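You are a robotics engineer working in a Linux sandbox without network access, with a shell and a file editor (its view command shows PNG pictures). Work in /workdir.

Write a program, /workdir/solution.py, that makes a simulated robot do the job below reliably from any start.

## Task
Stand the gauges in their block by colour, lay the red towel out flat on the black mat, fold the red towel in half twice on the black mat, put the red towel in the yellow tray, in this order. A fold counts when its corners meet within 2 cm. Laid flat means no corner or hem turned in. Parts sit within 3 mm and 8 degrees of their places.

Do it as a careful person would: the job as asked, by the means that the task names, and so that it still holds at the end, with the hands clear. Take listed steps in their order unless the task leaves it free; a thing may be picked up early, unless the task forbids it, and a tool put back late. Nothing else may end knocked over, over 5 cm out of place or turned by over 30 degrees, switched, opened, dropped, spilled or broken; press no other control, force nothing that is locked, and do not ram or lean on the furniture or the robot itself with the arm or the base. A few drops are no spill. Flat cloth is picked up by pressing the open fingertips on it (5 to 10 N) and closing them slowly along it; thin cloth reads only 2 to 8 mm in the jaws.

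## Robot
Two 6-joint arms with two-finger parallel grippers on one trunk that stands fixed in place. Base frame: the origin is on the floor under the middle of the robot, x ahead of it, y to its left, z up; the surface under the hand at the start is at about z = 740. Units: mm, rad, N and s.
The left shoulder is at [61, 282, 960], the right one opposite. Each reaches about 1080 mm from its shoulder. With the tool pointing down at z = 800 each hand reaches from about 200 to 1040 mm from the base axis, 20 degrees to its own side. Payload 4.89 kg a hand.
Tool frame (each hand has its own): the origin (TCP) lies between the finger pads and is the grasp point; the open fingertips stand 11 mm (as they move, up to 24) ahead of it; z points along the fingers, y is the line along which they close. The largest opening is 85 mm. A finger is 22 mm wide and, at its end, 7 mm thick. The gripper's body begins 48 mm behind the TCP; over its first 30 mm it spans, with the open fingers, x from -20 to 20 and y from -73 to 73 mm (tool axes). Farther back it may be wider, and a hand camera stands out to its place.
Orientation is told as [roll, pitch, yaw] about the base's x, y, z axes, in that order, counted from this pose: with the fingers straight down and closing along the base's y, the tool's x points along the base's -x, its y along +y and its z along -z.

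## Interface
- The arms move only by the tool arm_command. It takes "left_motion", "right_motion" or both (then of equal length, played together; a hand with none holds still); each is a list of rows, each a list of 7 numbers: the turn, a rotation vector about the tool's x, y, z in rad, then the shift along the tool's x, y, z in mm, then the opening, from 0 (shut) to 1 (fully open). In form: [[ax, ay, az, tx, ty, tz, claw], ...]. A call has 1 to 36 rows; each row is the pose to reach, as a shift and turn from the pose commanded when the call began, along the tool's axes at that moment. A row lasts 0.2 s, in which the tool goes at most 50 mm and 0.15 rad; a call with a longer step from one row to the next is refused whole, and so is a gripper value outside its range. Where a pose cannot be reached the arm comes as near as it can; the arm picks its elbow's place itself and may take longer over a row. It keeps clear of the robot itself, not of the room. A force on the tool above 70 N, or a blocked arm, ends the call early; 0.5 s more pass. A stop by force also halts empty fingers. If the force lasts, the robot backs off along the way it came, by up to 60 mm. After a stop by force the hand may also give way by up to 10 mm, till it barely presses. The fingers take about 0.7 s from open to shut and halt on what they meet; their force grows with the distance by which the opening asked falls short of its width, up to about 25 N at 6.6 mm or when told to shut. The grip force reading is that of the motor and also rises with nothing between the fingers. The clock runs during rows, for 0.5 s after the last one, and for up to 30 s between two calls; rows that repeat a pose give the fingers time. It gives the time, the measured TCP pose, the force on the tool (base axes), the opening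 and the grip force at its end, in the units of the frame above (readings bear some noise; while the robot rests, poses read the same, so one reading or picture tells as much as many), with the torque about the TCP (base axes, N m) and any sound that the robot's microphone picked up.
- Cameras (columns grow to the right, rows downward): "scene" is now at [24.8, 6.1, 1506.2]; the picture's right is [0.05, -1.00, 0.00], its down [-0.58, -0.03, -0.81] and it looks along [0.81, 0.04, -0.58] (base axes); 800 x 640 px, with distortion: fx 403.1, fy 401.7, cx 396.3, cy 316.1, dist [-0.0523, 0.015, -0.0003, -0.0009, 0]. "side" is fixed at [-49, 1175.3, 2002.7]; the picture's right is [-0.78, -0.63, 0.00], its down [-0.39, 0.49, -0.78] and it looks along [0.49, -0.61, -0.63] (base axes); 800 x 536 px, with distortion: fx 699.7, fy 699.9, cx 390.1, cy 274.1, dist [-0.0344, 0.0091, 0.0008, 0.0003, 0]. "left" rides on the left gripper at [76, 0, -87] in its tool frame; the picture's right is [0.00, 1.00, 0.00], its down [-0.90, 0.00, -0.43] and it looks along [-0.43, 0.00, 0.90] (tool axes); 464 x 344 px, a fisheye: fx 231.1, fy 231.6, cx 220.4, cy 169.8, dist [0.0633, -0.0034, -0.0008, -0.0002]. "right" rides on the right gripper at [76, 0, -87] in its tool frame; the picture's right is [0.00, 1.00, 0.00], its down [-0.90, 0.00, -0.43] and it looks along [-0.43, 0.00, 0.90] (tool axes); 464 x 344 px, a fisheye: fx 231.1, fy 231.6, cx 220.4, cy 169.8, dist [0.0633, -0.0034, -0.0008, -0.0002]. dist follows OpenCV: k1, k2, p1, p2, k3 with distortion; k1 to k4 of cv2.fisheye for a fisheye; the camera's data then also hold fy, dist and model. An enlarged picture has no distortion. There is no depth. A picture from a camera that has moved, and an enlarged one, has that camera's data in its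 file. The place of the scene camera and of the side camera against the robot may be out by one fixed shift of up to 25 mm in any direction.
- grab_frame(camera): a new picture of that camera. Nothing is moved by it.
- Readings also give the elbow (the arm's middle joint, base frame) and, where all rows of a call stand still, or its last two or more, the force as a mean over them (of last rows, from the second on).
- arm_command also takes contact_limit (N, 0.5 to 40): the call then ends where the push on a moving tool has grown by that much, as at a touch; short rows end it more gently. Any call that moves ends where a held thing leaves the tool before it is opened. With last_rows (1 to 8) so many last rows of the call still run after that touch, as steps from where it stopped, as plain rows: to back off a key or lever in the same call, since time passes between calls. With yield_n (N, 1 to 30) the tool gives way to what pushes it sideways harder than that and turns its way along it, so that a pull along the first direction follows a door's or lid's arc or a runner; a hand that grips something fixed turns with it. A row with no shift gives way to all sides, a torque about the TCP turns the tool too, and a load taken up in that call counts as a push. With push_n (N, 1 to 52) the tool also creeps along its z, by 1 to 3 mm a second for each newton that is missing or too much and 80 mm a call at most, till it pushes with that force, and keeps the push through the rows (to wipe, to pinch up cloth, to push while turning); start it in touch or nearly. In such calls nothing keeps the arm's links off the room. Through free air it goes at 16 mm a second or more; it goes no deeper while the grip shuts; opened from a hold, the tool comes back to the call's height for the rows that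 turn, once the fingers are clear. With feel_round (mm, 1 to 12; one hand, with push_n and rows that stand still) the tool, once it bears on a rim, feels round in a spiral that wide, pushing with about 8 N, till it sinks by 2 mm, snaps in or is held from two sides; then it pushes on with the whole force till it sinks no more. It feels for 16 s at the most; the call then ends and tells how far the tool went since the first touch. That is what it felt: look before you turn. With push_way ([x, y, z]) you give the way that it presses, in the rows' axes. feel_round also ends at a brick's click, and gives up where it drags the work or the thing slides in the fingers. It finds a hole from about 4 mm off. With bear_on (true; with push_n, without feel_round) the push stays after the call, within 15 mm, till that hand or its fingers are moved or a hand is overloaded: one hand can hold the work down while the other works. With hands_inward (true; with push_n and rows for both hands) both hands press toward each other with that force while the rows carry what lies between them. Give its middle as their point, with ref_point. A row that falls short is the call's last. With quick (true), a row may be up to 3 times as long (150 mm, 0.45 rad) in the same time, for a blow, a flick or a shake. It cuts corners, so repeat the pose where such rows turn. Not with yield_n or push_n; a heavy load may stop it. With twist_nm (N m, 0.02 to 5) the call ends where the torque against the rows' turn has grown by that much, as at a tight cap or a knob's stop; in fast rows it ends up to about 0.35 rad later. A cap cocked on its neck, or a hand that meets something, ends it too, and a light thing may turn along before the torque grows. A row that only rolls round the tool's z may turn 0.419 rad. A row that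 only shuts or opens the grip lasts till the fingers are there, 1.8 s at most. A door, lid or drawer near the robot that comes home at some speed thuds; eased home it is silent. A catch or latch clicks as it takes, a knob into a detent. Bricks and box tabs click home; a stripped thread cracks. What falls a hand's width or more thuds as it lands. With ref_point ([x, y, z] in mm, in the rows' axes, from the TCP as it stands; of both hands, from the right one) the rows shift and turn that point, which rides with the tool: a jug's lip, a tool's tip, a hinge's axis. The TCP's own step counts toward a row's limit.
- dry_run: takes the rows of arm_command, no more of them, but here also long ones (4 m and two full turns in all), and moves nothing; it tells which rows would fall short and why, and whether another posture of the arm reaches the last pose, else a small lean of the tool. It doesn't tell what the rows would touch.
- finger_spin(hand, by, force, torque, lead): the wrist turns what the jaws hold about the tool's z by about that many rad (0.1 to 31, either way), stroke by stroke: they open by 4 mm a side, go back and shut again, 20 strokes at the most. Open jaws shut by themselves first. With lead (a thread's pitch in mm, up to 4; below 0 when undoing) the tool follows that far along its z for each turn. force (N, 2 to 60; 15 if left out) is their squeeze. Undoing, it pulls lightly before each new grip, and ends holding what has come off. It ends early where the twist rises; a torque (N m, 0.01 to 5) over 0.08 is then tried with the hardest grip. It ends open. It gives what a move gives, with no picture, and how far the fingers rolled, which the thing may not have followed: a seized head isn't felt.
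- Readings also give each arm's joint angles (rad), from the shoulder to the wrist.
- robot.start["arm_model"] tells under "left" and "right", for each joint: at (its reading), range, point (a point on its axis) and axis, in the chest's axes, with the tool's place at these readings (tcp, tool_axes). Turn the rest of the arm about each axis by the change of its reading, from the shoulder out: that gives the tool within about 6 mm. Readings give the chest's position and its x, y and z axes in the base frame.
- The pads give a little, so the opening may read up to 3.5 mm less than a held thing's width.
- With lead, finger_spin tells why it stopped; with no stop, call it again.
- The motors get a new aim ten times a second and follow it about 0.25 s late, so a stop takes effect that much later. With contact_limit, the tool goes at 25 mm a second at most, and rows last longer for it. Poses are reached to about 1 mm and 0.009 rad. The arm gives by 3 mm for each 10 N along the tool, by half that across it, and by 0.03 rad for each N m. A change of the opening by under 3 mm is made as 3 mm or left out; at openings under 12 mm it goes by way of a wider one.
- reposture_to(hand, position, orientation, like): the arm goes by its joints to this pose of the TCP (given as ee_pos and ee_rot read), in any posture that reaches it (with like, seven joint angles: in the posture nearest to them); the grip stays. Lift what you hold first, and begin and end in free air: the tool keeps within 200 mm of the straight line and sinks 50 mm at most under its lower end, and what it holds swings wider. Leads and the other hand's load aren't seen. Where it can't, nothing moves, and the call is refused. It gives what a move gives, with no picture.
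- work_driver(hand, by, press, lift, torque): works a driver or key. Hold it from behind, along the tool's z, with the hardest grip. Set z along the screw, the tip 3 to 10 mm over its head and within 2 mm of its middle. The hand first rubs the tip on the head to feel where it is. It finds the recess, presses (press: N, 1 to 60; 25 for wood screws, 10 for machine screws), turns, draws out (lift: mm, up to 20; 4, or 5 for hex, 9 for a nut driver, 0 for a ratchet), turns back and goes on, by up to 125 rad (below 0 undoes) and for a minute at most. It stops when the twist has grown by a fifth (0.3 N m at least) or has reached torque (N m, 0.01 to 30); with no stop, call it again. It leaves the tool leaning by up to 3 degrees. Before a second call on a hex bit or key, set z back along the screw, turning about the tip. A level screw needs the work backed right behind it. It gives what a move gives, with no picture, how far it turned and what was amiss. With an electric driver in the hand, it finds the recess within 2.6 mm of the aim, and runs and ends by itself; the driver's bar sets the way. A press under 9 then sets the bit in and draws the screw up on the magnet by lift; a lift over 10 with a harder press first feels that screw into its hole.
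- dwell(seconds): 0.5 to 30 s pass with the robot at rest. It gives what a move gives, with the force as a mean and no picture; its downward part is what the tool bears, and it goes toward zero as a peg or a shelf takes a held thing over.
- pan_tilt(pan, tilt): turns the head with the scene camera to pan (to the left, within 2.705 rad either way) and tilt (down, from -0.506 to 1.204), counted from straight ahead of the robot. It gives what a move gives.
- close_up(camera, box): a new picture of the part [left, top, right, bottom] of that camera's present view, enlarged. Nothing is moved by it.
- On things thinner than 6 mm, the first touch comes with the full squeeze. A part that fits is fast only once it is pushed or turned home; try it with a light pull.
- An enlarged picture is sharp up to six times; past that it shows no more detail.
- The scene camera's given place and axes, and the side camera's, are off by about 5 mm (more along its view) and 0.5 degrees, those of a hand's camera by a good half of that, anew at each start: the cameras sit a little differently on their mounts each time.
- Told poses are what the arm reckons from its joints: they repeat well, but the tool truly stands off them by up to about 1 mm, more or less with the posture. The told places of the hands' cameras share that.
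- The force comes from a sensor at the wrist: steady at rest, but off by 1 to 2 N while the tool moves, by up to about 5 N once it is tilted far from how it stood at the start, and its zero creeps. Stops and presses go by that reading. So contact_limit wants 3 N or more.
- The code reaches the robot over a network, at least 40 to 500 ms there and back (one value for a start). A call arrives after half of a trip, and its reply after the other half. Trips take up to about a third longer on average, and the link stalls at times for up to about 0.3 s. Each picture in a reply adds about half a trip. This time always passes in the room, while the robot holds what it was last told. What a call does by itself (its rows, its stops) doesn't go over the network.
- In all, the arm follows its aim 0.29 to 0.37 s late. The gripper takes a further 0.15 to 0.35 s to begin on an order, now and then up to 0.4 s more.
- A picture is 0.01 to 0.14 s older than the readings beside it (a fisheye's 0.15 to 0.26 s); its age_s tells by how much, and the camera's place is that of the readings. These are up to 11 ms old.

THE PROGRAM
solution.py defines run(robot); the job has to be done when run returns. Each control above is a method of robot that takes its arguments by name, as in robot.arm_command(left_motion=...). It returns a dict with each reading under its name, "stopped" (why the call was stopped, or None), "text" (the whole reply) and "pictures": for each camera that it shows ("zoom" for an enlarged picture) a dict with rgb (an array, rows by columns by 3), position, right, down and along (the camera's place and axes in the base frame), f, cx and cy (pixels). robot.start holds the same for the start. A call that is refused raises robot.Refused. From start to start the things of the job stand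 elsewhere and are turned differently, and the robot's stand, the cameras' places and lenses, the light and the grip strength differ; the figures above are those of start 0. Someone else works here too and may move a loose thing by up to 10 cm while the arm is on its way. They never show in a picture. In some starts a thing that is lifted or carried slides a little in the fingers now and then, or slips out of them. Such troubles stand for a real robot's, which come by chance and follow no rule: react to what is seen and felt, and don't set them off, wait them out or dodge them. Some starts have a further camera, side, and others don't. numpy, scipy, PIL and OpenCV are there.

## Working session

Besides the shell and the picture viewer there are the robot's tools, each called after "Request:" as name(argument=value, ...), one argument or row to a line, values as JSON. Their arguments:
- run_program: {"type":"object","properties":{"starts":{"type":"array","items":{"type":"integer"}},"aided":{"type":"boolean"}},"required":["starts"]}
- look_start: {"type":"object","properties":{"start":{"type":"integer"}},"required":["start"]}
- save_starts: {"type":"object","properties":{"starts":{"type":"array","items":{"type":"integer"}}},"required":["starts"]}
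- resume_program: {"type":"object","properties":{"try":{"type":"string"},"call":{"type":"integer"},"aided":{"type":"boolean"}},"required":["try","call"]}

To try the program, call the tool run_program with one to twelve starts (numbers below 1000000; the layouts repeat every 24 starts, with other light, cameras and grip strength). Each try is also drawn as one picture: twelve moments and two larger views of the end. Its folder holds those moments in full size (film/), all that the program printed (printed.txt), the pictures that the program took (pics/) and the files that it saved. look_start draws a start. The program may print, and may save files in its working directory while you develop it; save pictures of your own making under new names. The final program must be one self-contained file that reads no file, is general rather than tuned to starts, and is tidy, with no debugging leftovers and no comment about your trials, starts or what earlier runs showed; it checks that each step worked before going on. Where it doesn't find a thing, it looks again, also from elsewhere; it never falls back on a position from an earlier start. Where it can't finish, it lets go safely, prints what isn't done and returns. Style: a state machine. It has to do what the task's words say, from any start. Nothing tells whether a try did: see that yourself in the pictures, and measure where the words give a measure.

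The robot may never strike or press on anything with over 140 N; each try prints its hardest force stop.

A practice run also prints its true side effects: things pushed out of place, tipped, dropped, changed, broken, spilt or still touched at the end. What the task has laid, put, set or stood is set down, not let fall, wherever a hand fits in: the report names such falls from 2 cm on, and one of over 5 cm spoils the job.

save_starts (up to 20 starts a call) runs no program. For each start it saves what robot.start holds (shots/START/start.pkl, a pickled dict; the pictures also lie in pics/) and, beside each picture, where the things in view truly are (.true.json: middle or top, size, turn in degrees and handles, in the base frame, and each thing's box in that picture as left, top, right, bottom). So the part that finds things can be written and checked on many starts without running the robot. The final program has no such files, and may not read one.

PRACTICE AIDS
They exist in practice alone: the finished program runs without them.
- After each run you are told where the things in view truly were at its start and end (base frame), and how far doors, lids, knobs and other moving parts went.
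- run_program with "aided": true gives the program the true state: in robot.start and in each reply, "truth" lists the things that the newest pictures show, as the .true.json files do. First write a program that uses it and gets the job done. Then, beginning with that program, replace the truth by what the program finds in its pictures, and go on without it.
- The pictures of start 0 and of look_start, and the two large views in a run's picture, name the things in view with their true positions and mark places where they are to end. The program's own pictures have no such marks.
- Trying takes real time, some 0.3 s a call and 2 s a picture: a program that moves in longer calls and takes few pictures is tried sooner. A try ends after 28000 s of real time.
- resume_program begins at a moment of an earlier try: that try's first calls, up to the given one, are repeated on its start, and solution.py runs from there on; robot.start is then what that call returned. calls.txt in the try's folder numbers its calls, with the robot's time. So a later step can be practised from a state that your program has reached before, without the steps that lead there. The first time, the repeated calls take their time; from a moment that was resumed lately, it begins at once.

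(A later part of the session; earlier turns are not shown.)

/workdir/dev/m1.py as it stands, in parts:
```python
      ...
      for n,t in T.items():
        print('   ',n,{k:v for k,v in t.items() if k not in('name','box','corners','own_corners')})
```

View /workdir/dev/m0.png

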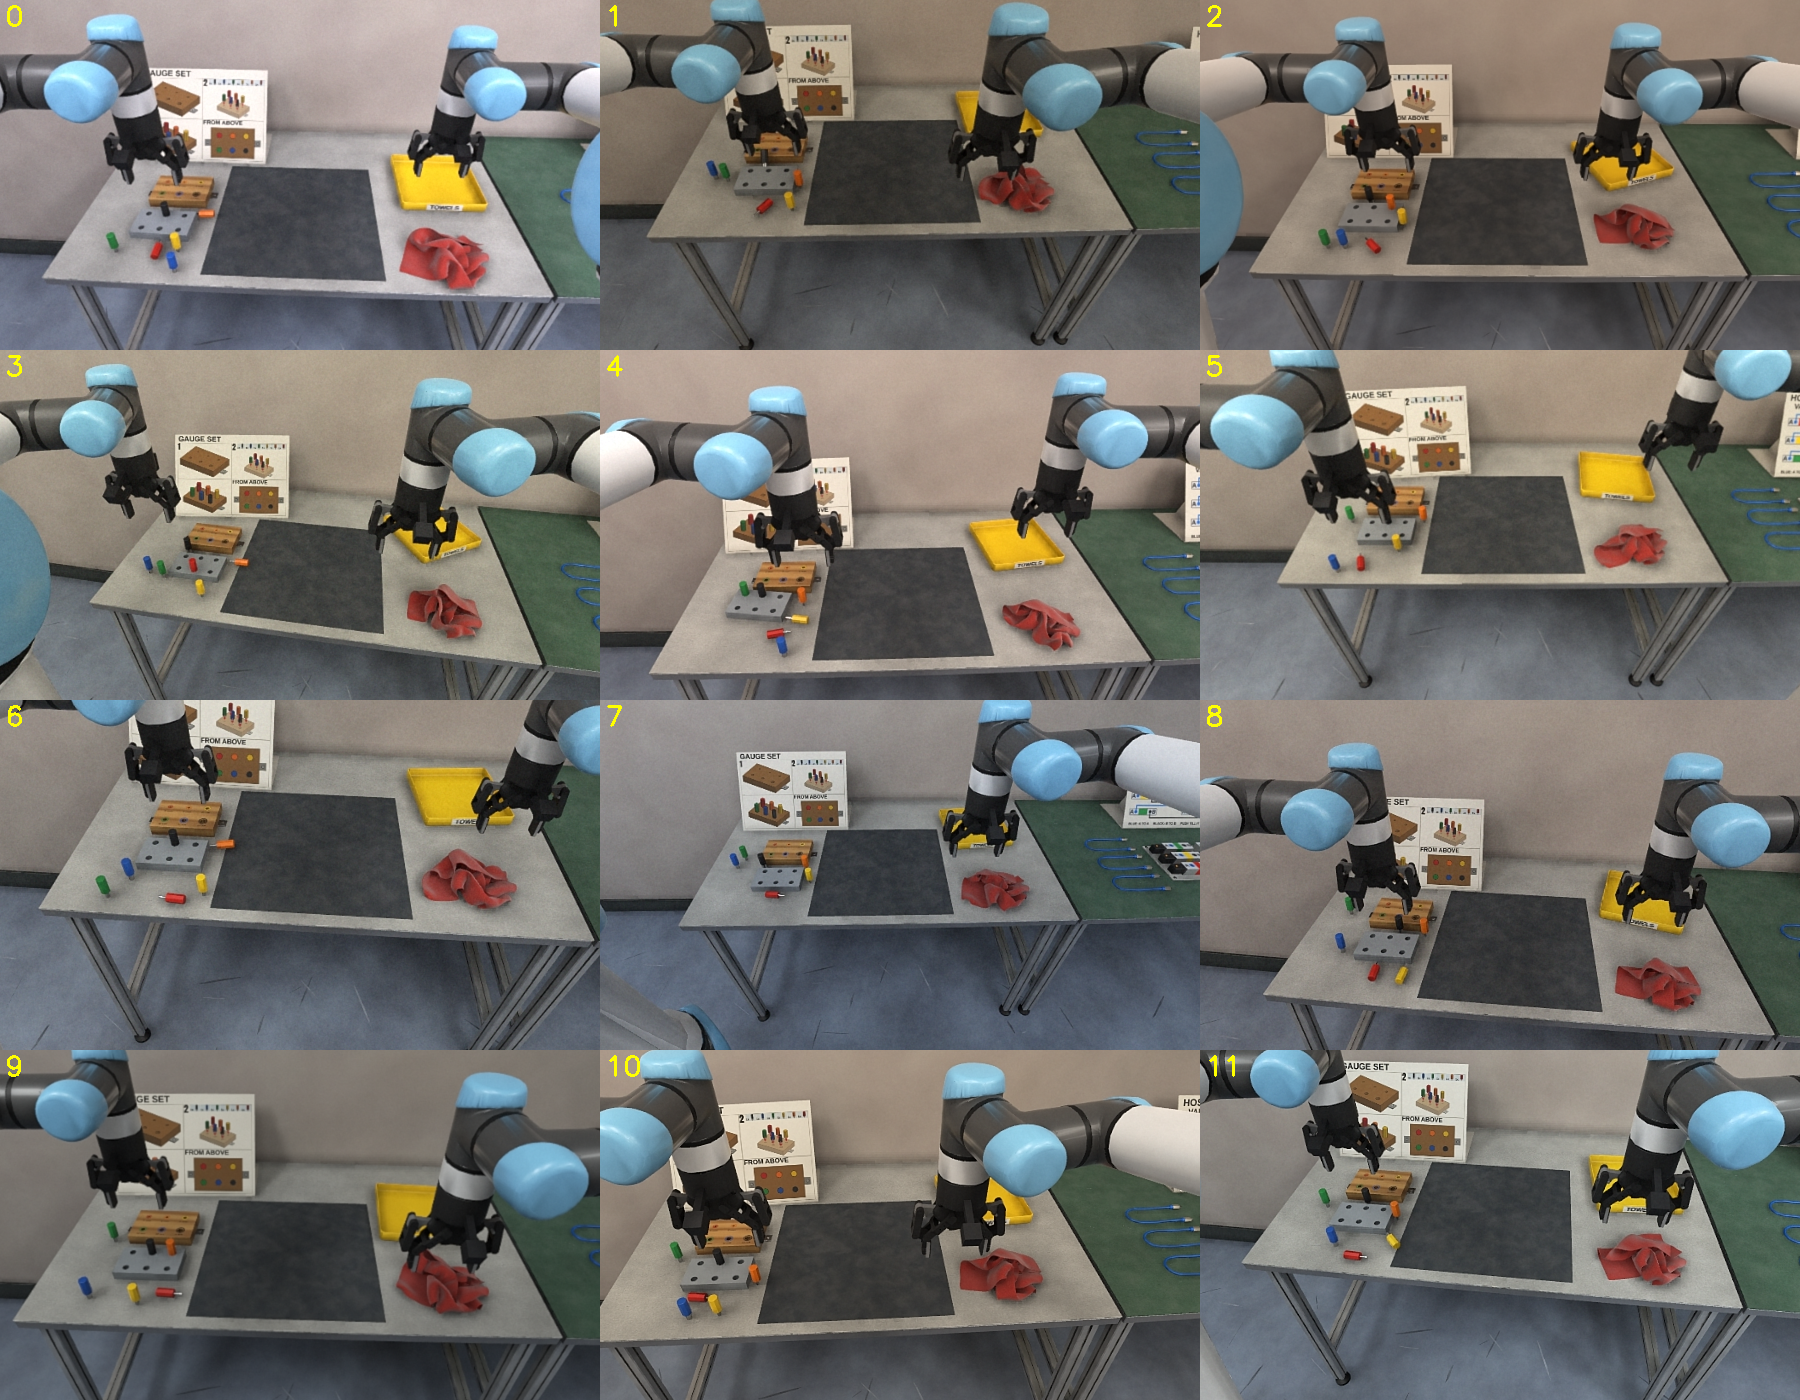

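View /workdir/dev/m1.png

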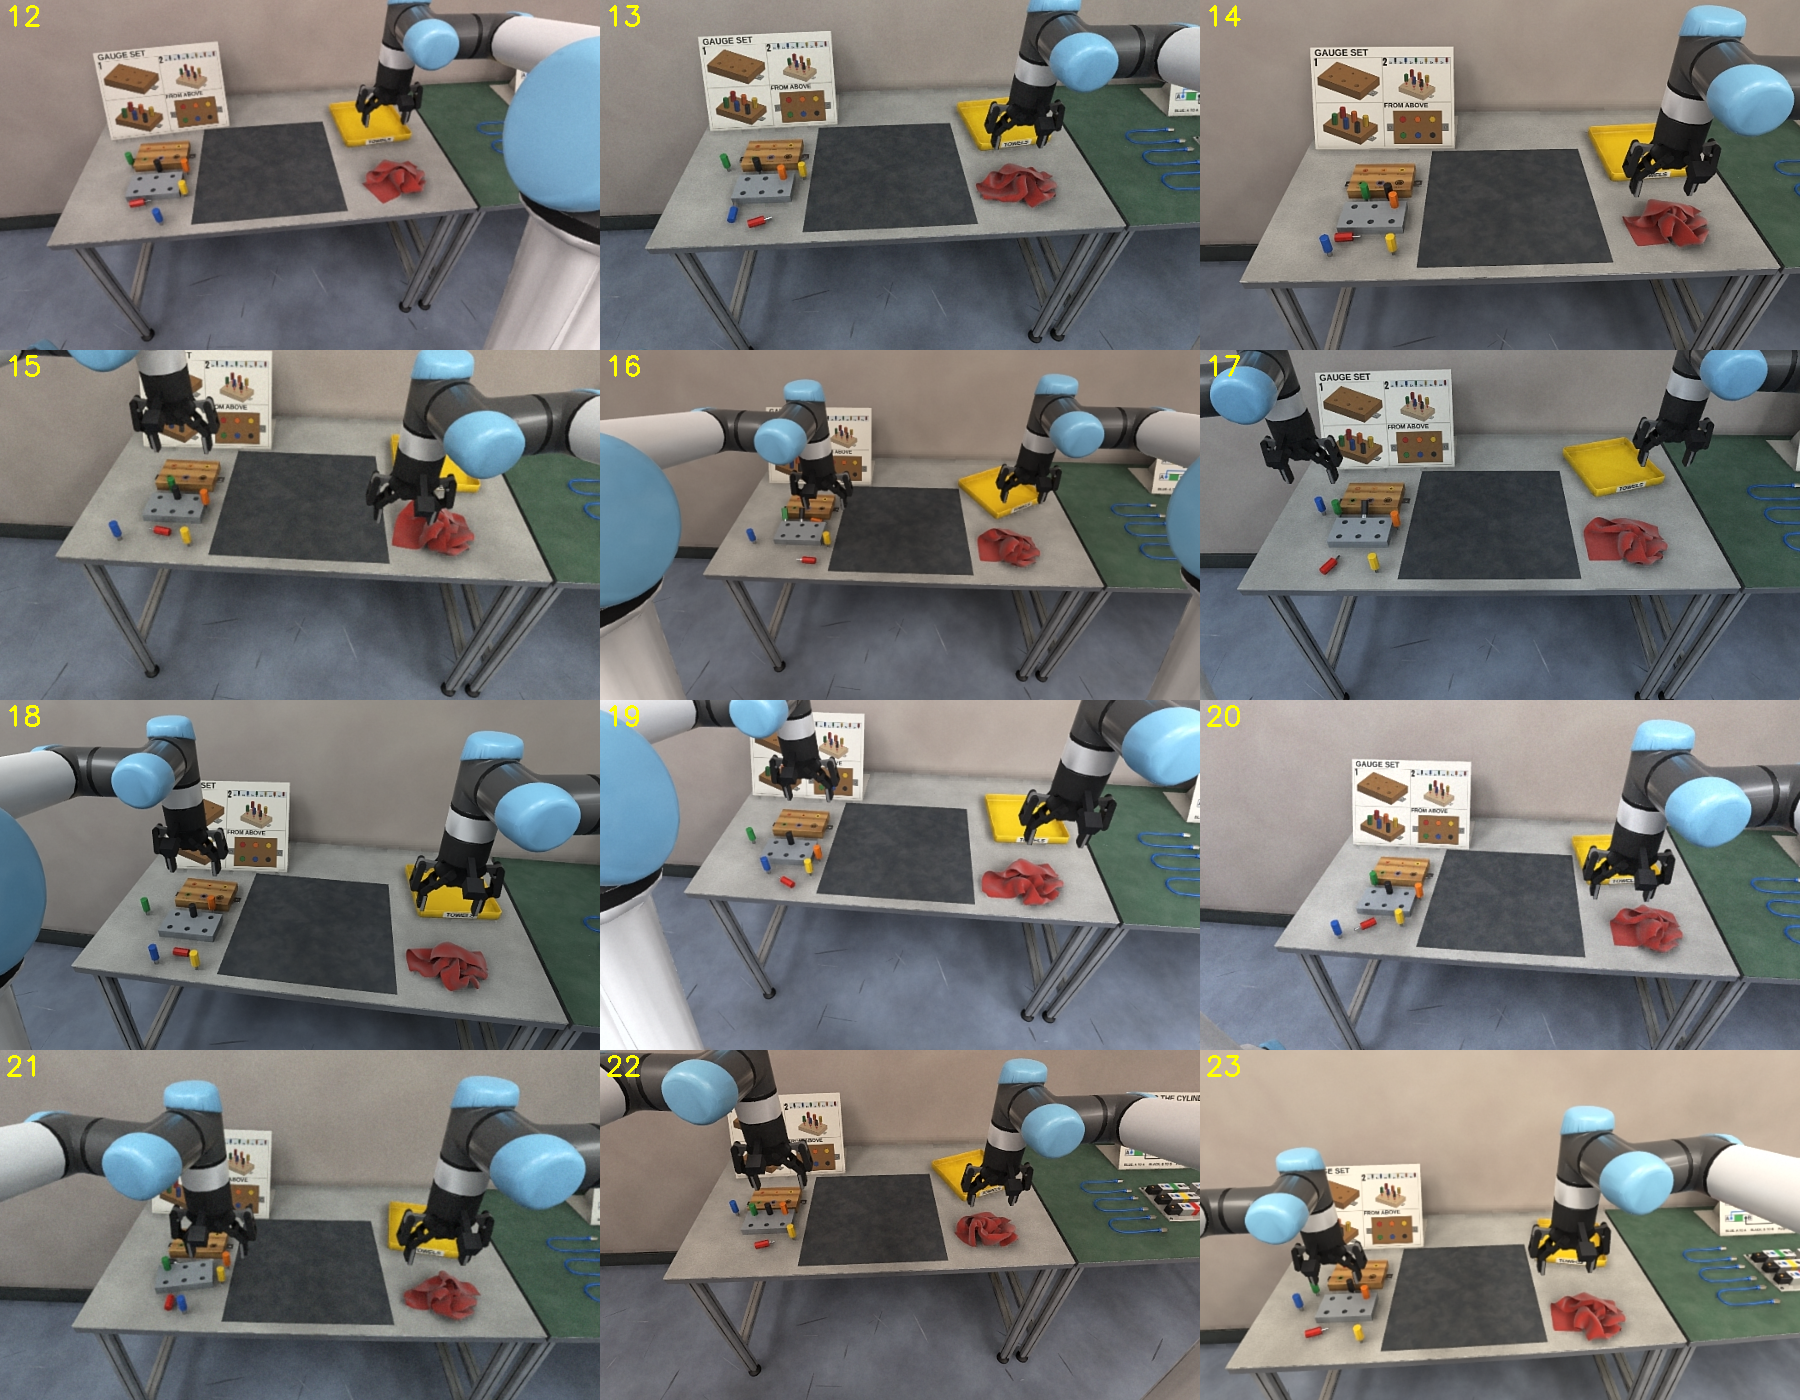

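```bash
cd /workdir; cat > dev/m2.py <<'E'
import pickle, json, cv2, numpy as np
def truth(s):
    T={}
    for c in ['scene','left','right','side']:
        try:
            for t in json.load(open(f'shots/{s}/pics/000_{c}.true.json'))['things']: T[t['name']]=t
        except FileNotFoundError: pass
    return T
if __name__=='__main__':
  names=set()
  for s in range(40):
    T=truth(s); names|=set(T)
    m=T['black mat']['top']
    o=f"{s:2d} mat{m[0]:.0f},{m[1]:.0f} "
    for c in ['red','orange','yellow','green','blue','black']:
        t=T.get(c+' pin gauge')
        if t: o+=f"{c[:3]}({t['centre'][0]:.0f},{t['centre'][1]-m[1]:.0f},{t['centre'][2]-740:.0f}"+(f" t{t['tilt']}" if t['tilt'] else '')+") "
    t=T['towel tray']; o+=f"tray{t['top'][0]:.0f},{t['top'][1]:.0f},{t['yaw']:.0f}"
    if s<24 or s in(24,25,26): print(o)
  print(names)
E
python3 dev/m2.py
cat > solution.py <<'E'
import numpy as np, cv2, time, pickle
from scipy.spatial.transform import Rotation as Rot
R0=np.diag([-1.,1,-1])
def rot(rpy): return Rot.from_euler('xyz',rpy).as_matrix()@R0
def run(robot):
    st=robot.start
    pose={h:(np.array(st[h+'_ee_pos']),rot(st[h+'_ee_rot'])) for h in('left','right')}
    def move(h,p,R,g=1.0):
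        p0,Ra=pose[h]; p=np.array(p,float)
        rv=Rot.from_matrix(Ra.T@R).as_rotvec(); d=Ra.T@(p-p0)
        n=int(max(np.linalg.norm(d)/40,np.linalg.norm(rv)/0.12))+1
        rows=[list(rv*(i+1)/n)+list(d*(i+1)/n)+[g] for i in range(n)]
        rows.append(rows[-1])
        t=time.time()
        r=robot.arm_command(**{h+'_motion':rows})
        pose[h]=(p,R)
        print('move',h,p,r[h+'_ee_pos'],r[h+'_ee_rot'],r['stopped'],list(r['pictures']),'wall',time.time()-t,'clock',r['clock'])
        return r
    r=move('left',[450,600,1050],R0); print(r['text']); print([k for k in r])
    r=move('right',[450,-550,1050],R0)
    r=robot.pan_tilt(pan=0,tilt=0.72); print(r['text'][:200], list(r['pictures']))
    t=time.time(); r=robot.grab_frame(camera='scene'); print(r['text'],time.time()-t)
    def zoom(c,b):
        t=time.time(); r=robot.close_up(camera=c,box=b); print(r['text'],time.time()-t,{k:(v.shape if k=='rgb' else v) for k,v in r['pictures']['zoom'].items()})
    zoom('scene',[230,170,390,290])
    zoom('scene',[190,260,350,390])
    zoom('scene',[470,310,620,420])
    r=move('left',[860,380,900],R0)
    robot.grab_frame(camera='left')
    zoom('left',[120,60,330,240])
    r=move('left',[700,380,880],R0)
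    robot.grab_frame(camera='left')
    zoom('left',[120,60,330,240])
    r=move('right',[700,-354,950],R0)
    robot.grab_frame(camera='right')
    zoom('right',[100,40,340,240])
    print(robot.dry_run(left_motion=[[0,0,0,-400,0,0,1]])['text'])
E
```

```text
 0 mat850,30 red(699,343,11 t90) ora(831,257,11 t90) yel(700,292,30) gre(691,450,30) blu(637,283,30) bla(809,352,34) tray999,-385,-90
 1 mat850,-20 red(679,331,10 t90) ora(760,247,30) yel(680,255,30) gre(792,453,30) blu(802,490,30) bla(850,360,27 t39) tray1087,-376,-88
 2 mat850,30 red(686,318,10 t90) ora(807,290,34) yel(757,249,30) gre(681,430,30) blu(682,385,30) bla(847,361,30) tray1053,-366,-70
 3 mat850,130 red(753,340,34) ora(821,222,12 t90) yel(676,288,30) gre(732,432,30) blu(743,482,30) bla(851,400,30) tray1079,-261,-59
 4 mat850,-20 red(708,313,10 t90) ora(815,270,30) yel(755,277,10 t90) gre(840,434,34) blu(646,288,30) bla(833,385,34) tray1073,-411,-82
 5 mat850,-20 red(668,390,10 t90) ora(832,239,30) yel(712,294,30) gre(833,461,30) blu(639,445,30) bla(807,340,34) tray1055,-417,-98
 6 mat850,30 red(644,307,10 t90) ora(826,229,11 t84) yel(666,240,30) gre(645,456,30) blu(704,420,30) bla(807,340,34) tray1080,-365,-84
 7 mat850,30 red(711,334,10 t90) ora(839,258,30) yel(774,234,30) gre(895,486,30) blu(852,504,30) bla(852,409,30) tray1066,-339,-85
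 8 mat850,30 red(698,346,11 t90) ora(846,251,30) yel(696,272,11 t90) gre(922,502,30) blu(762,460,30) bla(853,326,30) tray1060,-366,-105
 9 mat850,30 red(688,269,10 t90) ora(807,290,34) yel(660,337,30) gre(873,461,30) blu(674,453,30) bla(807,340,34) tray1017,-335,-93
10 mat850,30 red(706,361,10 t90) ora(749,240,30) yel(659,310,30) gre(842,457,30) blu(654,376,30) bla(807,340,34) tray1054,-338,-86
11 mat850,130 red(647,310,10 t90) ora(796,250,30) yel(711,238,11 t87) gre(827,466,30) blu(684,381,30) bla(844,348,30) tray1011,-275,-87
12 mat850,-20 red(720,372,10 t90) ora(835,252,30) yel(740,246,30) gre(889,434,30) blu(641,302,30) bla(844,336,30) tray1034,-405,-86
13 mat850,-20 red(665,329,10 t90) ora(807,290,34) yel(822,237,30) gre(871,464,30) blu(699,405,11 t90) bla(851,367,30) tray1049,-409,-83
14 mat850,-70 red(717,388,10 t90) ora(807,290,34) yel(670,276,30) gre(848,369,30) blu(670,421,30) bla(847,309,30) tray1039,-463,-86
15 mat850,30 red(695,360,10 t90) ora(794,259,34) yel(656,275,30) gre(845,364,30) blu(666,457,30) bla(807,340,34) tray1032,-359,-93
16 mat850,30 red(662,292,10 t90) ora(839,290,10 t90) yel(733,237,30) gre(848,411,25 t42) blu(737,487,30) bla(850,352,27 t39) tray1047,-350,-61
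17 mat850,30 red(672,390,10 t90) ora(803,249,30) yel(654,274,30) gre(851,421,30) blu(864,471,30) bla(849,345,27 t41) tray1082,-358,-73
18 mat850,80 red(679,320,10 t90) ora(853,301,30) yel(639,274,30) gre(816,489,30) blu(643,383,30) bla(807,340,34) tray1047,-329,-85
19 mat850,80 red(661,316,10 t90) ora(759,241,30) yel(699,253,30) gre(822,474,30) blu(696,380,30) bla(807,340,34) tray1018,-332,-87
20 mat850,30 red(685,376,10 t90) ora(808,250,30) yel(699,278,30) gre(851,401,30) blu(644,433,30) bla(807,340,34) tray1047,-327,-82
21 mat850,-20 red(689,367,11 t90) ora(822,236,30) yel(762,240,30) gre(792,403,34) blu(654,321,30) bla(833,405,11 t90) tray1015,-412,-101
22 mat850,30 red(716,331,10 t90) ora(840,289,34) yel(738,248,30) gre(840,389,34) blu(863,461,30) bla(840,339,34) tray1048,-356,-69
23 mat850,30 red(697,401,10 t90) ora(807,290,34) yel(662,276,30) gre(846,451,30) blu(788,479,30) bla(844,343,30) tray1059,-356,-102
24 mat850,30 red(699,343,11 t90) ora(831,257,11 t90) yel(700,292,30) gre(691,450,30) blu(637,283,30) bla(809,352,34) tray999,-385,-90
25 mat850,-20 red(679,331,10 t90) ora(760,247,30) yel(680,256,30) gre(792,454,30) blu(802,490,30) bla(850,360,27 t39) tray1087,-375,-88
26 mat850,30 red(686,318,10 t90) ora(807,290,34) yel(757,249,30) gre(681,430,30) blu(682,385,30) bla(847,361,30) tray1053,-366,-70
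{'black mat', 'towel tray', 'grey drip stand', 'orange pin gauge', 'yellow pin gauge', 'red pin gauge', 'green pin gauge', 'black pin gauge', 'blue pin gauge', 'yellow tray', 'red towel'}
```

Request:
run_program(
  starts=[0],
  aided=true,
)

```text
start 0: the program ran to its end; ended at 20 s after 17 calls; force stops 0; side effects: none; picture: runs/003_start0/film.png
truly, at the start (base frame, mm): red pin gauge middle [699.0, 373.0, 751.0], turned -89.0 degrees; orange pin gauge middle [831.0, 287.0, 751.0], turned 4.0 degrees; yellow pin gauge middle [700.0, 322.0, 770.0], turned -101.0 degrees; green pin gauge middle [691.0, 480.0, 770.0], turned 111.0 degrees; blue pin gauge middle [637.0, 313.0, 770.0], turned -44.0 degrees; black pin gauge middle [809.0, 382.0, 774.0], turned -92.0 degrees; red towel middle [695.0, -354.0, 760.0], its own corners [[702.0, -393.0, 743.0], [715.0, -438.0, 763.0], [728.0, -441.0, 770.0], [660.0, -225.0, 741.0]], 26% lying open; black mat top [850.0, 30.0, 742.0], turned -90.0 degrees; towel tray top [999.0, -385.0, 744.0], turned -90.0 degrees; grey drip stand middle [782.0, 383.0, 752.0], turned -92.0 degrees; yellow tray middle [999.0, -385.0, 755.0], turned -90.0 degrees
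truly, at the end (base frame, mm): red pin gauge middle [699.0, 373.0, 751.0], turned -89.0 degrees; orange pin gauge middle [831.0, 287.0, 751.0], turned 4.0 degrees; yellow pin gauge middle [700.0, 322.0, 770.0], turned -101.0 degrees; green pin gauge middle [691.0, 480.0, 770.0], turned 111.0 degrees; blue pin gauge middle [637.0, 313.0, 770.0], turned -44.0 degrees; black pin gauge middle [809.0, 382.0, 774.0], turned -92.0 degrees; red towel middle [695.0, -354.0, 760.0], its own corners [[702.0, -393.0, 743.0], [715.0, -438.0, 763.0], [728.0, -441.0, 770.0], [660.0, -225.0, 741.0]], 26% lying open; black mat top [850.0, 30.0, 742.0], turned -90.0 degrees; towel tray top [999.0, -385.0, 744.0], turned -90.0 degrees; grey drip stand middle [782.0, 383.0, 752.0], turned -92.0 degrees; yellow tray middle [999.0, -385.0, 755.0], turned -90.0 degrees
.978520154953003 {'position': array([1.9500e+01, 1.0000e-01, 1.4954e+03]), 'right': array([ 8.e-04, -1.e+00,  0.e+00]), 'down': array([-6.612e-01, -5.000e-04, -7.502e-01]), 'along': array([ 7.502e-01,  6.000e-04, -6.612e-01]), 'f': 1987.4, 'cx': 830.8, 'cy': 750.8, 'age_s': 0.03, 'rgb': (640, 800, 3)}
4.84 times; it has an f, cx and cy of its own 1.6442539691925049 {'position': array([1.9500e+01, 1.0000e-01, 1.4954e+03]), 'right': array([ 8.e-04, -1.e+00,  0.e+00]), 'down': array([-6.612e-01, -5.000e-04, -7.502e-01]), 'along': array([ 7.502e-01,  6.000e-04, -6.612e-01]), 'f': 1950.2, 'cx': 1017.7, 'cy': 275.8, 'age_s': 0.034, 'rgb': (640, 800, 3)}
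5.18 times; it has an f, cx and cy of its own 2.039019823074341 {'position': array([1.9500e+01, 1.0000e-01, 1.4954e+03]), 'right': array([ 8.e-04, -1.e+00,  0.e+00]), 'down': array([-6.612e-01, -5.000e-04, -7.502e-01]), 'along': array([ 7.502e-01,  6.000e-04, -6.612e-01]), 'f': 2089.1, 'cx': -383.0, 'cy': 60.4, 'age_s': 0.037, 'rgb': (640, 800, 3)}
move left [860. 380. 900.] [859.8, 379.8, 899.9] [0.0, 0.0, 0.0] None [] wall 4.28756046295166 clock 12.4
1.95 times; it has an f, cx and cy of its own 2.06378173828125 {'position': array([783.4, 380.9, 986.4]), 'right': array([4.e-04, 1.e+00, 1.e-03]), 'down': array([ 9.021e-01, -8.000e-04,  4.315e-01]), 'along': array([ 4.315e-01,  8.000e-04, -9.021e-01]), 'f': 449.8, 'cx': 220.2, 'cy': 278.8, 'age_s': 0.165, 'rgb': (464, 464, 3)}
move left [700. 380. 880.] [700.2, 380.1, 880.2] [0.0, -0.002, 0.0] None [] wall 2.8083267211914062 clock 15.3
1.95 times; it has an f, cx and cy of its own 1.3950481414794922 {'position': array([623.9, 380.7, 966.8]), 'right': array([8.0e-04, 1.0e+00, 1.1e-03]), 'down': array([ 0.9021, -0.0012,  0.4314]), 'along': array([ 4.314e-01,  7.000e-04, -9.021e-01]), 'f': 449.8, 'cx': 220.2, 'cy': 278.8, 'age_s': 0.185, 'rgb': (464, 464, 3)}
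move right [ 700. -354.  950.] [700.2, -353.5, 949.6] [0.0, 0.0, 0.0] None [] wall 3.6404433250427246 clock 18.9
1.62 times; it has an f, cx and cy of its own 1.4925453662872314 {'position': array([ 623.4, -353.7, 1035.6]), 'right': array([4.0e-04, 1.0e+00, 1.2e-03]), 'down': array([ 9.022e-01, -8.000e-04,  4.315e-01]), 'along': array([ 4.315e-01,  8.000e-04, -9.022e-01]), 'f': 374.5, 'cx': 232.7, 'cy': 294.0, 'age_s': 0.191, 'rgb': (464, 464, 3)}
left hand would fall short: row 1 (row 1: joint 3 at its end (1 is at the shoulder); short by 130.0 mm and 0.0 rad; no clear posture reaches the last pose from here)
```

```bash
cd /workdir; ls runs/003_start0 runs/003_start0/pics; cut -c1-250 runs/003_start0/printed.txt | head -50; cat runs/003_start0/calls.txt | cut -c1-150 | head -5
```

```text
runs/003_start0:
calls.txt
film
film.png
pics
printed.txt
solution.py

runs/003_start0/pics:
000_left.json
000_left.png
000_right.json
000_right.png
000_scene.json
000_scene.png
000_side.json
000_side.png
005_scene.json
005_scene.png
006_zoom.json
006_zoom.png
007_zoom.json
007_zoom.png
008_zoom.json
008_zoom.png
010_left.json
010_left.png
012_zoom.json
012_zoom.png
014_left.json
014_left.png
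015_zoom.json
015_zoom.png
018_right.json
018_right.png
019_zoom.json
019_zoom.png
move left [ 450.  600. 1050.] [449.9, 600.0, 1050.1] [-0.002, -0.002, 0.0] None [] wall 4.042249917984009 clock 2.8
clock: 2.8
left_ee_pos: [449.9, 600.0, 1050.1]
left_ee_rot: [-0.002, -0.002, 0.0]
left_wrist_force: [-0.1, -0.3, -0.3]
left_moment: [0.04, -0.02, 0.01]
left_grip_width: 85.2
left_grasp_force: 0.1
left_joint angles: [-0.75, -0.176, 0.0, 1.969, 1.792, 1.569, -0.752]
left_elbow: [10.2, 364.1, 1377.9]
right_ee_pos: [712.4, -279.5, 1004.7]
right_ee_rot: [0.0, 0.0, 0.0]
right_wrist_force: [0.0, 0.0, 0.2]
right_moment: [0.0, 0.0, 0.0]
right_grip_width: 85.2
right_grasp_force: 0.0
right_joint angles: [0.01, 0.424, 0.0, 1.407, 1.831, 1.571, 0.01]
right_elbow: [235.0, -411.0, 1347.0]
left joints allow a turn about the tool's z of: [2.269, -3.665]
chest position: [0.1, 0.2, 959.9]
chest axes: [[1.0, 0.0001, 0.0], [-0.0001, 1.0, 0.0], [0.0, 0.0, 1.0]]
head pan, tilt: [0.056, 0.621]
['stopped', 'text', 'clock', 'left_ee_pos', 'left_ee_rot', 'left_wrist_force', 'left_moment', 'left_grip_width', 'left_grasp_force', 'left_joint angles', 'left_elbow', 'right_ee_pos', 'right_ee_rot', 'right_wrist_force', 'right_moment', 'right_grip_w
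move right [ 450. -550. 1050.] [449.6, -549.9, 1049.7] [0.0, -0.002, 0.0] None [] wall 3.91961669921875 clock 5.9
clock: 7.2
left_ee_pos: [449.8, 600.1, 1050.0]
left_ee_rot: [0.0, 0.0, 0.0]
left_wrist_force: [0.3, -0.1, -0.4]
left_moment: [0.04, 0.04, -0.01]
left_grip_width: 85.2
left_grasp_force: 0.1
left_joint  []
taken 2.031287431716919
4.93 times; it has an f, cx and cy of its own 1.978520154953003 {'position': array([1.9500e+01, 1.0000e-01, 1.4954e+03]), 'right': array([ 8.e-04, -1.e+00,  0.e+00]), 'down': array([-6.612e-01, -5.000e-04, -7.502e-01]), 'along': array([ 7.502e-01,  6
4.84 times; it has an f, cx and cy of its own 1.6442539691925049 {'position': array([1.9500e+01, 1.0000e-01, 1.4954e+03]), 'right': array([ 8.e-04, -1.e+00,  0.e+00]), 'down': array([-6.612e-01, -5.000e-04, -7.502e-01]), 'along': array([ 7.502e-01,  
5.18 times; it has an f, cx and cy of its own 2.039019823074341 {'position': array([1.9500e+01, 1.0000e-01, 1.4954e+03]), 'right': array([ 8.e-04, -1.e+00,  0.e+00]), 'down': array([-6.612e-01, -5.000e-04, -7.502e-01]), 'along': array([ 7.502e-01,  6
move left [860. 380. 900.] [859.8, 379.8, 899.9] [0.0, 0.0, 0.0] None [] wall 4.28756046295166 clock 12.4
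1.95 times; it has an f, cx and cy of its own 2.06378173828125 {'position': array([783.4, 380.9, 986.4]), 'right': array([4.e-04, 1.e+00, 1.e-03]), 'down': array([ 9.021e-01, -8.000e-04,  4.315e-01]), 'along': array([ 4.315e-01,  8.000e-04, -9.021e-0
move left [700. 380. 880.] [700.2, 380.1, 880.2] [0.0, -0.002, 0.0] None [] wall 2.8083267211914062 clock 15.3
1.95 times; it has an f, cx and cy of its own 1.3950481414794922 {'position': array([623.9, 380.7, 966.8]), 'right': array([8.0e-04, 1.0e+00, 1.1e-03]), 'down': array([ 0.9021, -0.0012,  0.4314]), 'along': array([ 4.314e-01,  7.000e-04, -9.021e-01]),
move right [ 700. -354.  950.] [700.2, -353.5, 949.6] [0.0, 0.0, 0.0] None [] wall 3.6404433250427246 clock 18.9
1.62 times; it has an f, cx and cy of its own 1.4925453662872314 {'position': array([ 623.4, -353.7, 1035.6]), 'right': array([4.0e-04, 1.0e+00, 1.2e-03]), 'down': array([ 9.022e-01, -8.000e-04,  4.315e-01]), 'along': array([ 4.315e-01,  8.000e-04, -
left hand would fall short: row 1 (row 1: joint 3 at its end (1 is at the shoulder); short by 130.0 mm and 0.0 rad; no clear posture reaches the last pose from here)
1 2.8 s arm_command
2 5.9 s arm_command
3 7.2 s pan_tilt
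4 7.5 s grab_frame
5 7.9 s close_up
```

View /workdir/runs/003_start0/pics/006_zoom.png

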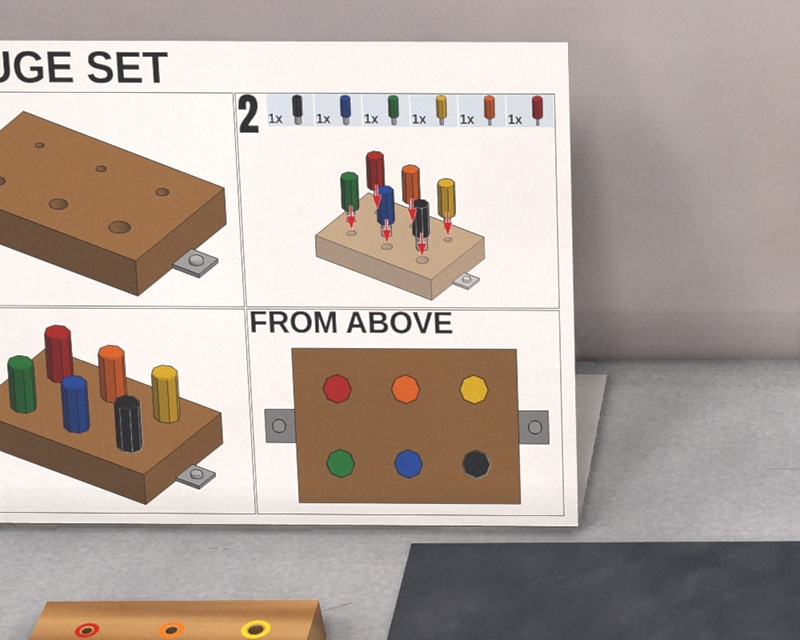

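View /workdir/runs/003_start0/pics/007_zoom.png

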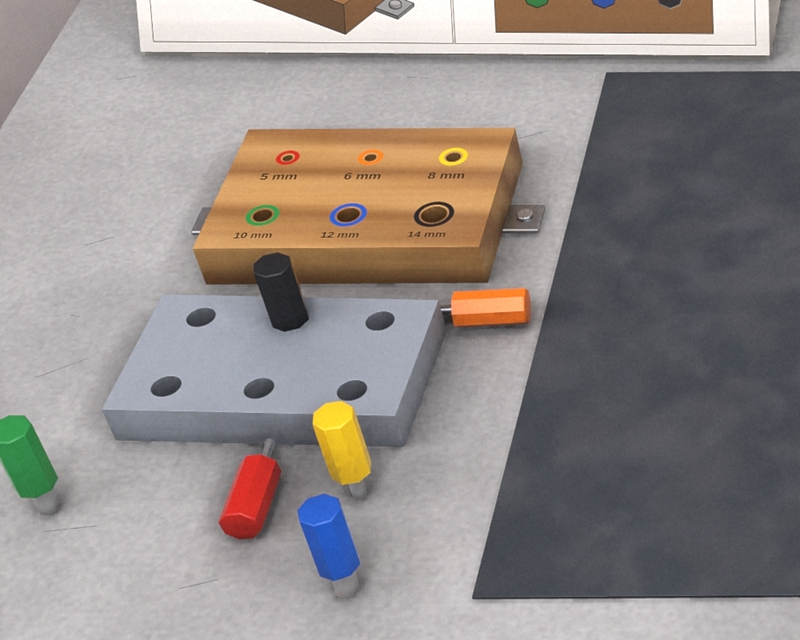

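```bash
cd /workdir; cat > dev/cat.py <<'E'
import sys,cv2,numpy as np
# usage: cat.py out cols height files...
out,cols,H=sys.argv[1],int(sys.argv[2]),int(sys.argv[3])
ims=[]
for f in sys.argv[4:]:
    im=cv2.imread(f)
    if im is None: print('missing',f); continue
    im=cv2.resize(im,(int(im.shape[1]*H/im.shape[0]),H),interpolation=cv2.INTER_AREA if H<im.shape[0] else cv2.INTER_CUBIC)
    p=f.split('/'); lab=(p[1][:14]+' ' if p[0]=='runs' else '')+p[-1][:-4]
    cv2.putText(im,lab,(3,14),0,0.45,(0,0,0),3);cv2.putText(im,lab,(3,14),0,0.45,(0,255,255),1)
    ims.append(im)
rows=[np.hstack(ims[i:i+cols]) for i in range(0,len(ims),cols)]
W=max(r.shape[1] for r in rows)
cv2.imwrite(out,np.vstack([np.pad(r,((0,0),(0,W-r.shape[1]),(0,0))) for r in rows]))
E
P=runs/003_start0/pics; python3 dev/cat.py dev/v.png 3 500 $P/010_left.png $P/012_zoom.png $P/015_zoom.png $P/008_zoom.png $P/019_zoom.png $P/005_scene.png
```

```text
(no output)
```

View /workdir/dev/v.png

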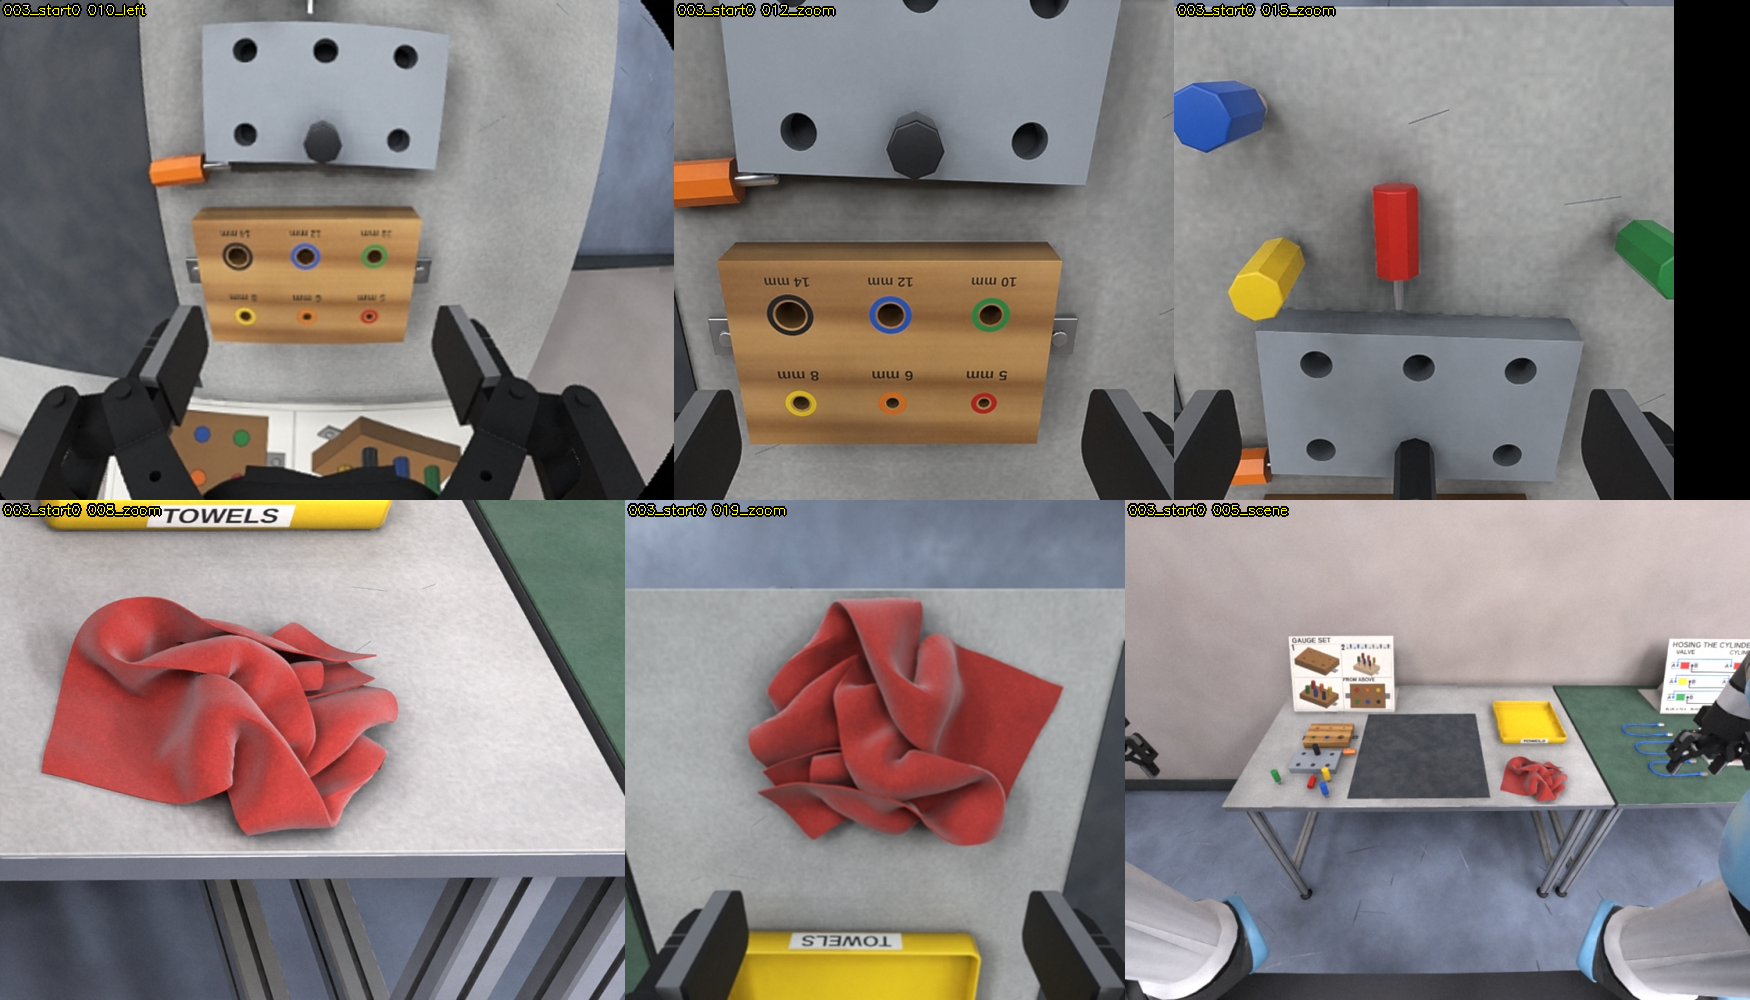

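```bash
cd /workdir; cat > dev/geo.py <<'E'
import numpy as np, cv2, json
def load(path):
    p=json.load(open(path+'.json'))
    p={k:(np.array(v) if isinstance(v,list) else v) for k,v in p.items()}
    p['rgb']=cv2.imread(path+'.png')[...,::-1].copy()
    return p
def project(p,X):
    X=np.asarray(X,float); d=X-p['position']
    x,y,z=d@p['right'],d@p['down'],d@p['along']
    m=p.get('model'); f=p['f']; fy=p.get('fy',f)
    if m=='fisheye':
        r=np.hypot(x,y)+1e-9; t=np.arctan2(r,z); k=p['dist']
        td=t*(1+k[0]*t**2+k[1]*t**4+k[2]*t**6+k[3]*t**8); u,v=x/r*td,y/r*td
    else:
        u,v=x/z,y/z
        if m=='radial':
            k1,k2,p1,p2,k3=p['dist']; r2=u*u+v*v; s=1+k1*r2+k2*r2**2+k3*r2**3
            u,v=u*s+2*p1*u*v+p2*(r2+2*u*u), v*s+p1*(r2+2*v*v)+2*p2*u*v
    return np.stack([u*f+p['cx'],v*fy+p['cy']],-1)
def ortho(p,c,half,z,res=1.0):
    a=np.arange(half,-half,-res); X,Y=np.meshgrid(c[0]+a,c[1]+a,indexing='ij')
    uv=project(p,np.stack([X,Y,np.full_like(X,z)],-1)).astype(np.float32)
    return cv2.remap(p['rgb'],uv[...,0],uv[...,1],cv2.INTER_CUBIC)
E
cat > dev/m3.py <<'E'
import sys; sys.path.insert(0,'dev')
from geo import *; from m2 import truth
ims=[]
for s in range(24):
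    t=truth(s)['red towel']; c=t['centre']
    p=load(f'shots/{s}/pics/000_right')
    im=ortho(p,c,190,742,1.3)
    for i,q in enumerate(t['own_corners']):
        # parallax to plane
        q=np.array(q); r=p['position']+(q-p['position'])*(742-p['position'][2])/(q[2]-p['position'][2])
        uv=(int((c[1]+190-r[1])/1.3),int((c[0]+190-r[0])/1.3))
        cv2.circle(im,uv,4,(0,255,0),1); cv2.putText(im,f'{i}:{q[2]-740:.0f}',(uv[0]+4,uv[1]),0,0.4,(0,0,255),1)
    cv2.putText(im,str(s),(5,20),0,0.7,(255,255,0),2); ims.append(im)
cv2.imwrite('dev/v.png',np.vstack([np.hstack(ims[i*6:i*6+6]) for i in range(4)])[...,::-1])
for s in (0,24,1,25): print(truth(s)['red towel'])
E
python3 dev/m3.py
```

```text
{'name': 'red towel', 'centre': [695.0, -354.0, 760.0], 'corners': [[728.0, -441.0, 770.0], [759.0, -268.0, 777.0], [660.0, -225.0, 741.0], [608.0, -383.0, 755.0]], 'top_z': 800.0, 'own_corners': [[702.0, -393.0, 743.0], [715.0, -438.0, 763.0], [728.0, -441.0, 770.0], [660.0, -225.0, 741.0]], 'lies_open': 0.26, 'box': [485, 232, 549, 266]}
{'name': 'red towel', 'centre': [695.0, -354.0, 760.0], 'corners': [[728.0, -441.0, 770.0], [759.0, -268.0, 777.0], [660.0, -225.0, 741.0], [608.0, -383.0, 755.0]], 'top_z': 800.0, 'own_corners': [[702.0, -393.0, 743.0], [715.0, -438.0, 763.0], [728.0, -441.0, 770.0], [660.0, -225.0, 741.0]], 'lies_open': 0.26, 'box': [540, 176, 628, 238]}
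{'name': 'red towel', 'centre': [732.0, -362.0, 758.0], 'corners': [[725.0, -452.0, 756.0], [823.0, -428.0, 744.0], [731.0, -250.0, 757.0], [651.0, -369.0, 780.0]], 'top_z': 819.0, 'own_corners': [[721.0, -381.0, 741.0], [746.0, -447.0, 758.0], [783.0, -449.0, 744.0], [714.0, -268.0, 741.0]], 'lies_open': 0.23, 'box': [334, 373, 468, 491]}
{'name': 'red towel', 'centre': [733.0, -361.0, 758.0], 'corners': [[726.0, -451.0, 756.0], [823.0, -428.0, 744.0], [731.0, -249.0, 757.0], [651.0, -369.0, 780.0]], 'top_z': 819.0, 'own_corners': [[722.0, -380.0, 741.0], [746.0, -447.0, 758.0], [784.0, -448.0, 744.0], [714.0, -268.0, 741.0]], 'lies_open': 0.23, 'box': [502, 185, 565, 238]}
```

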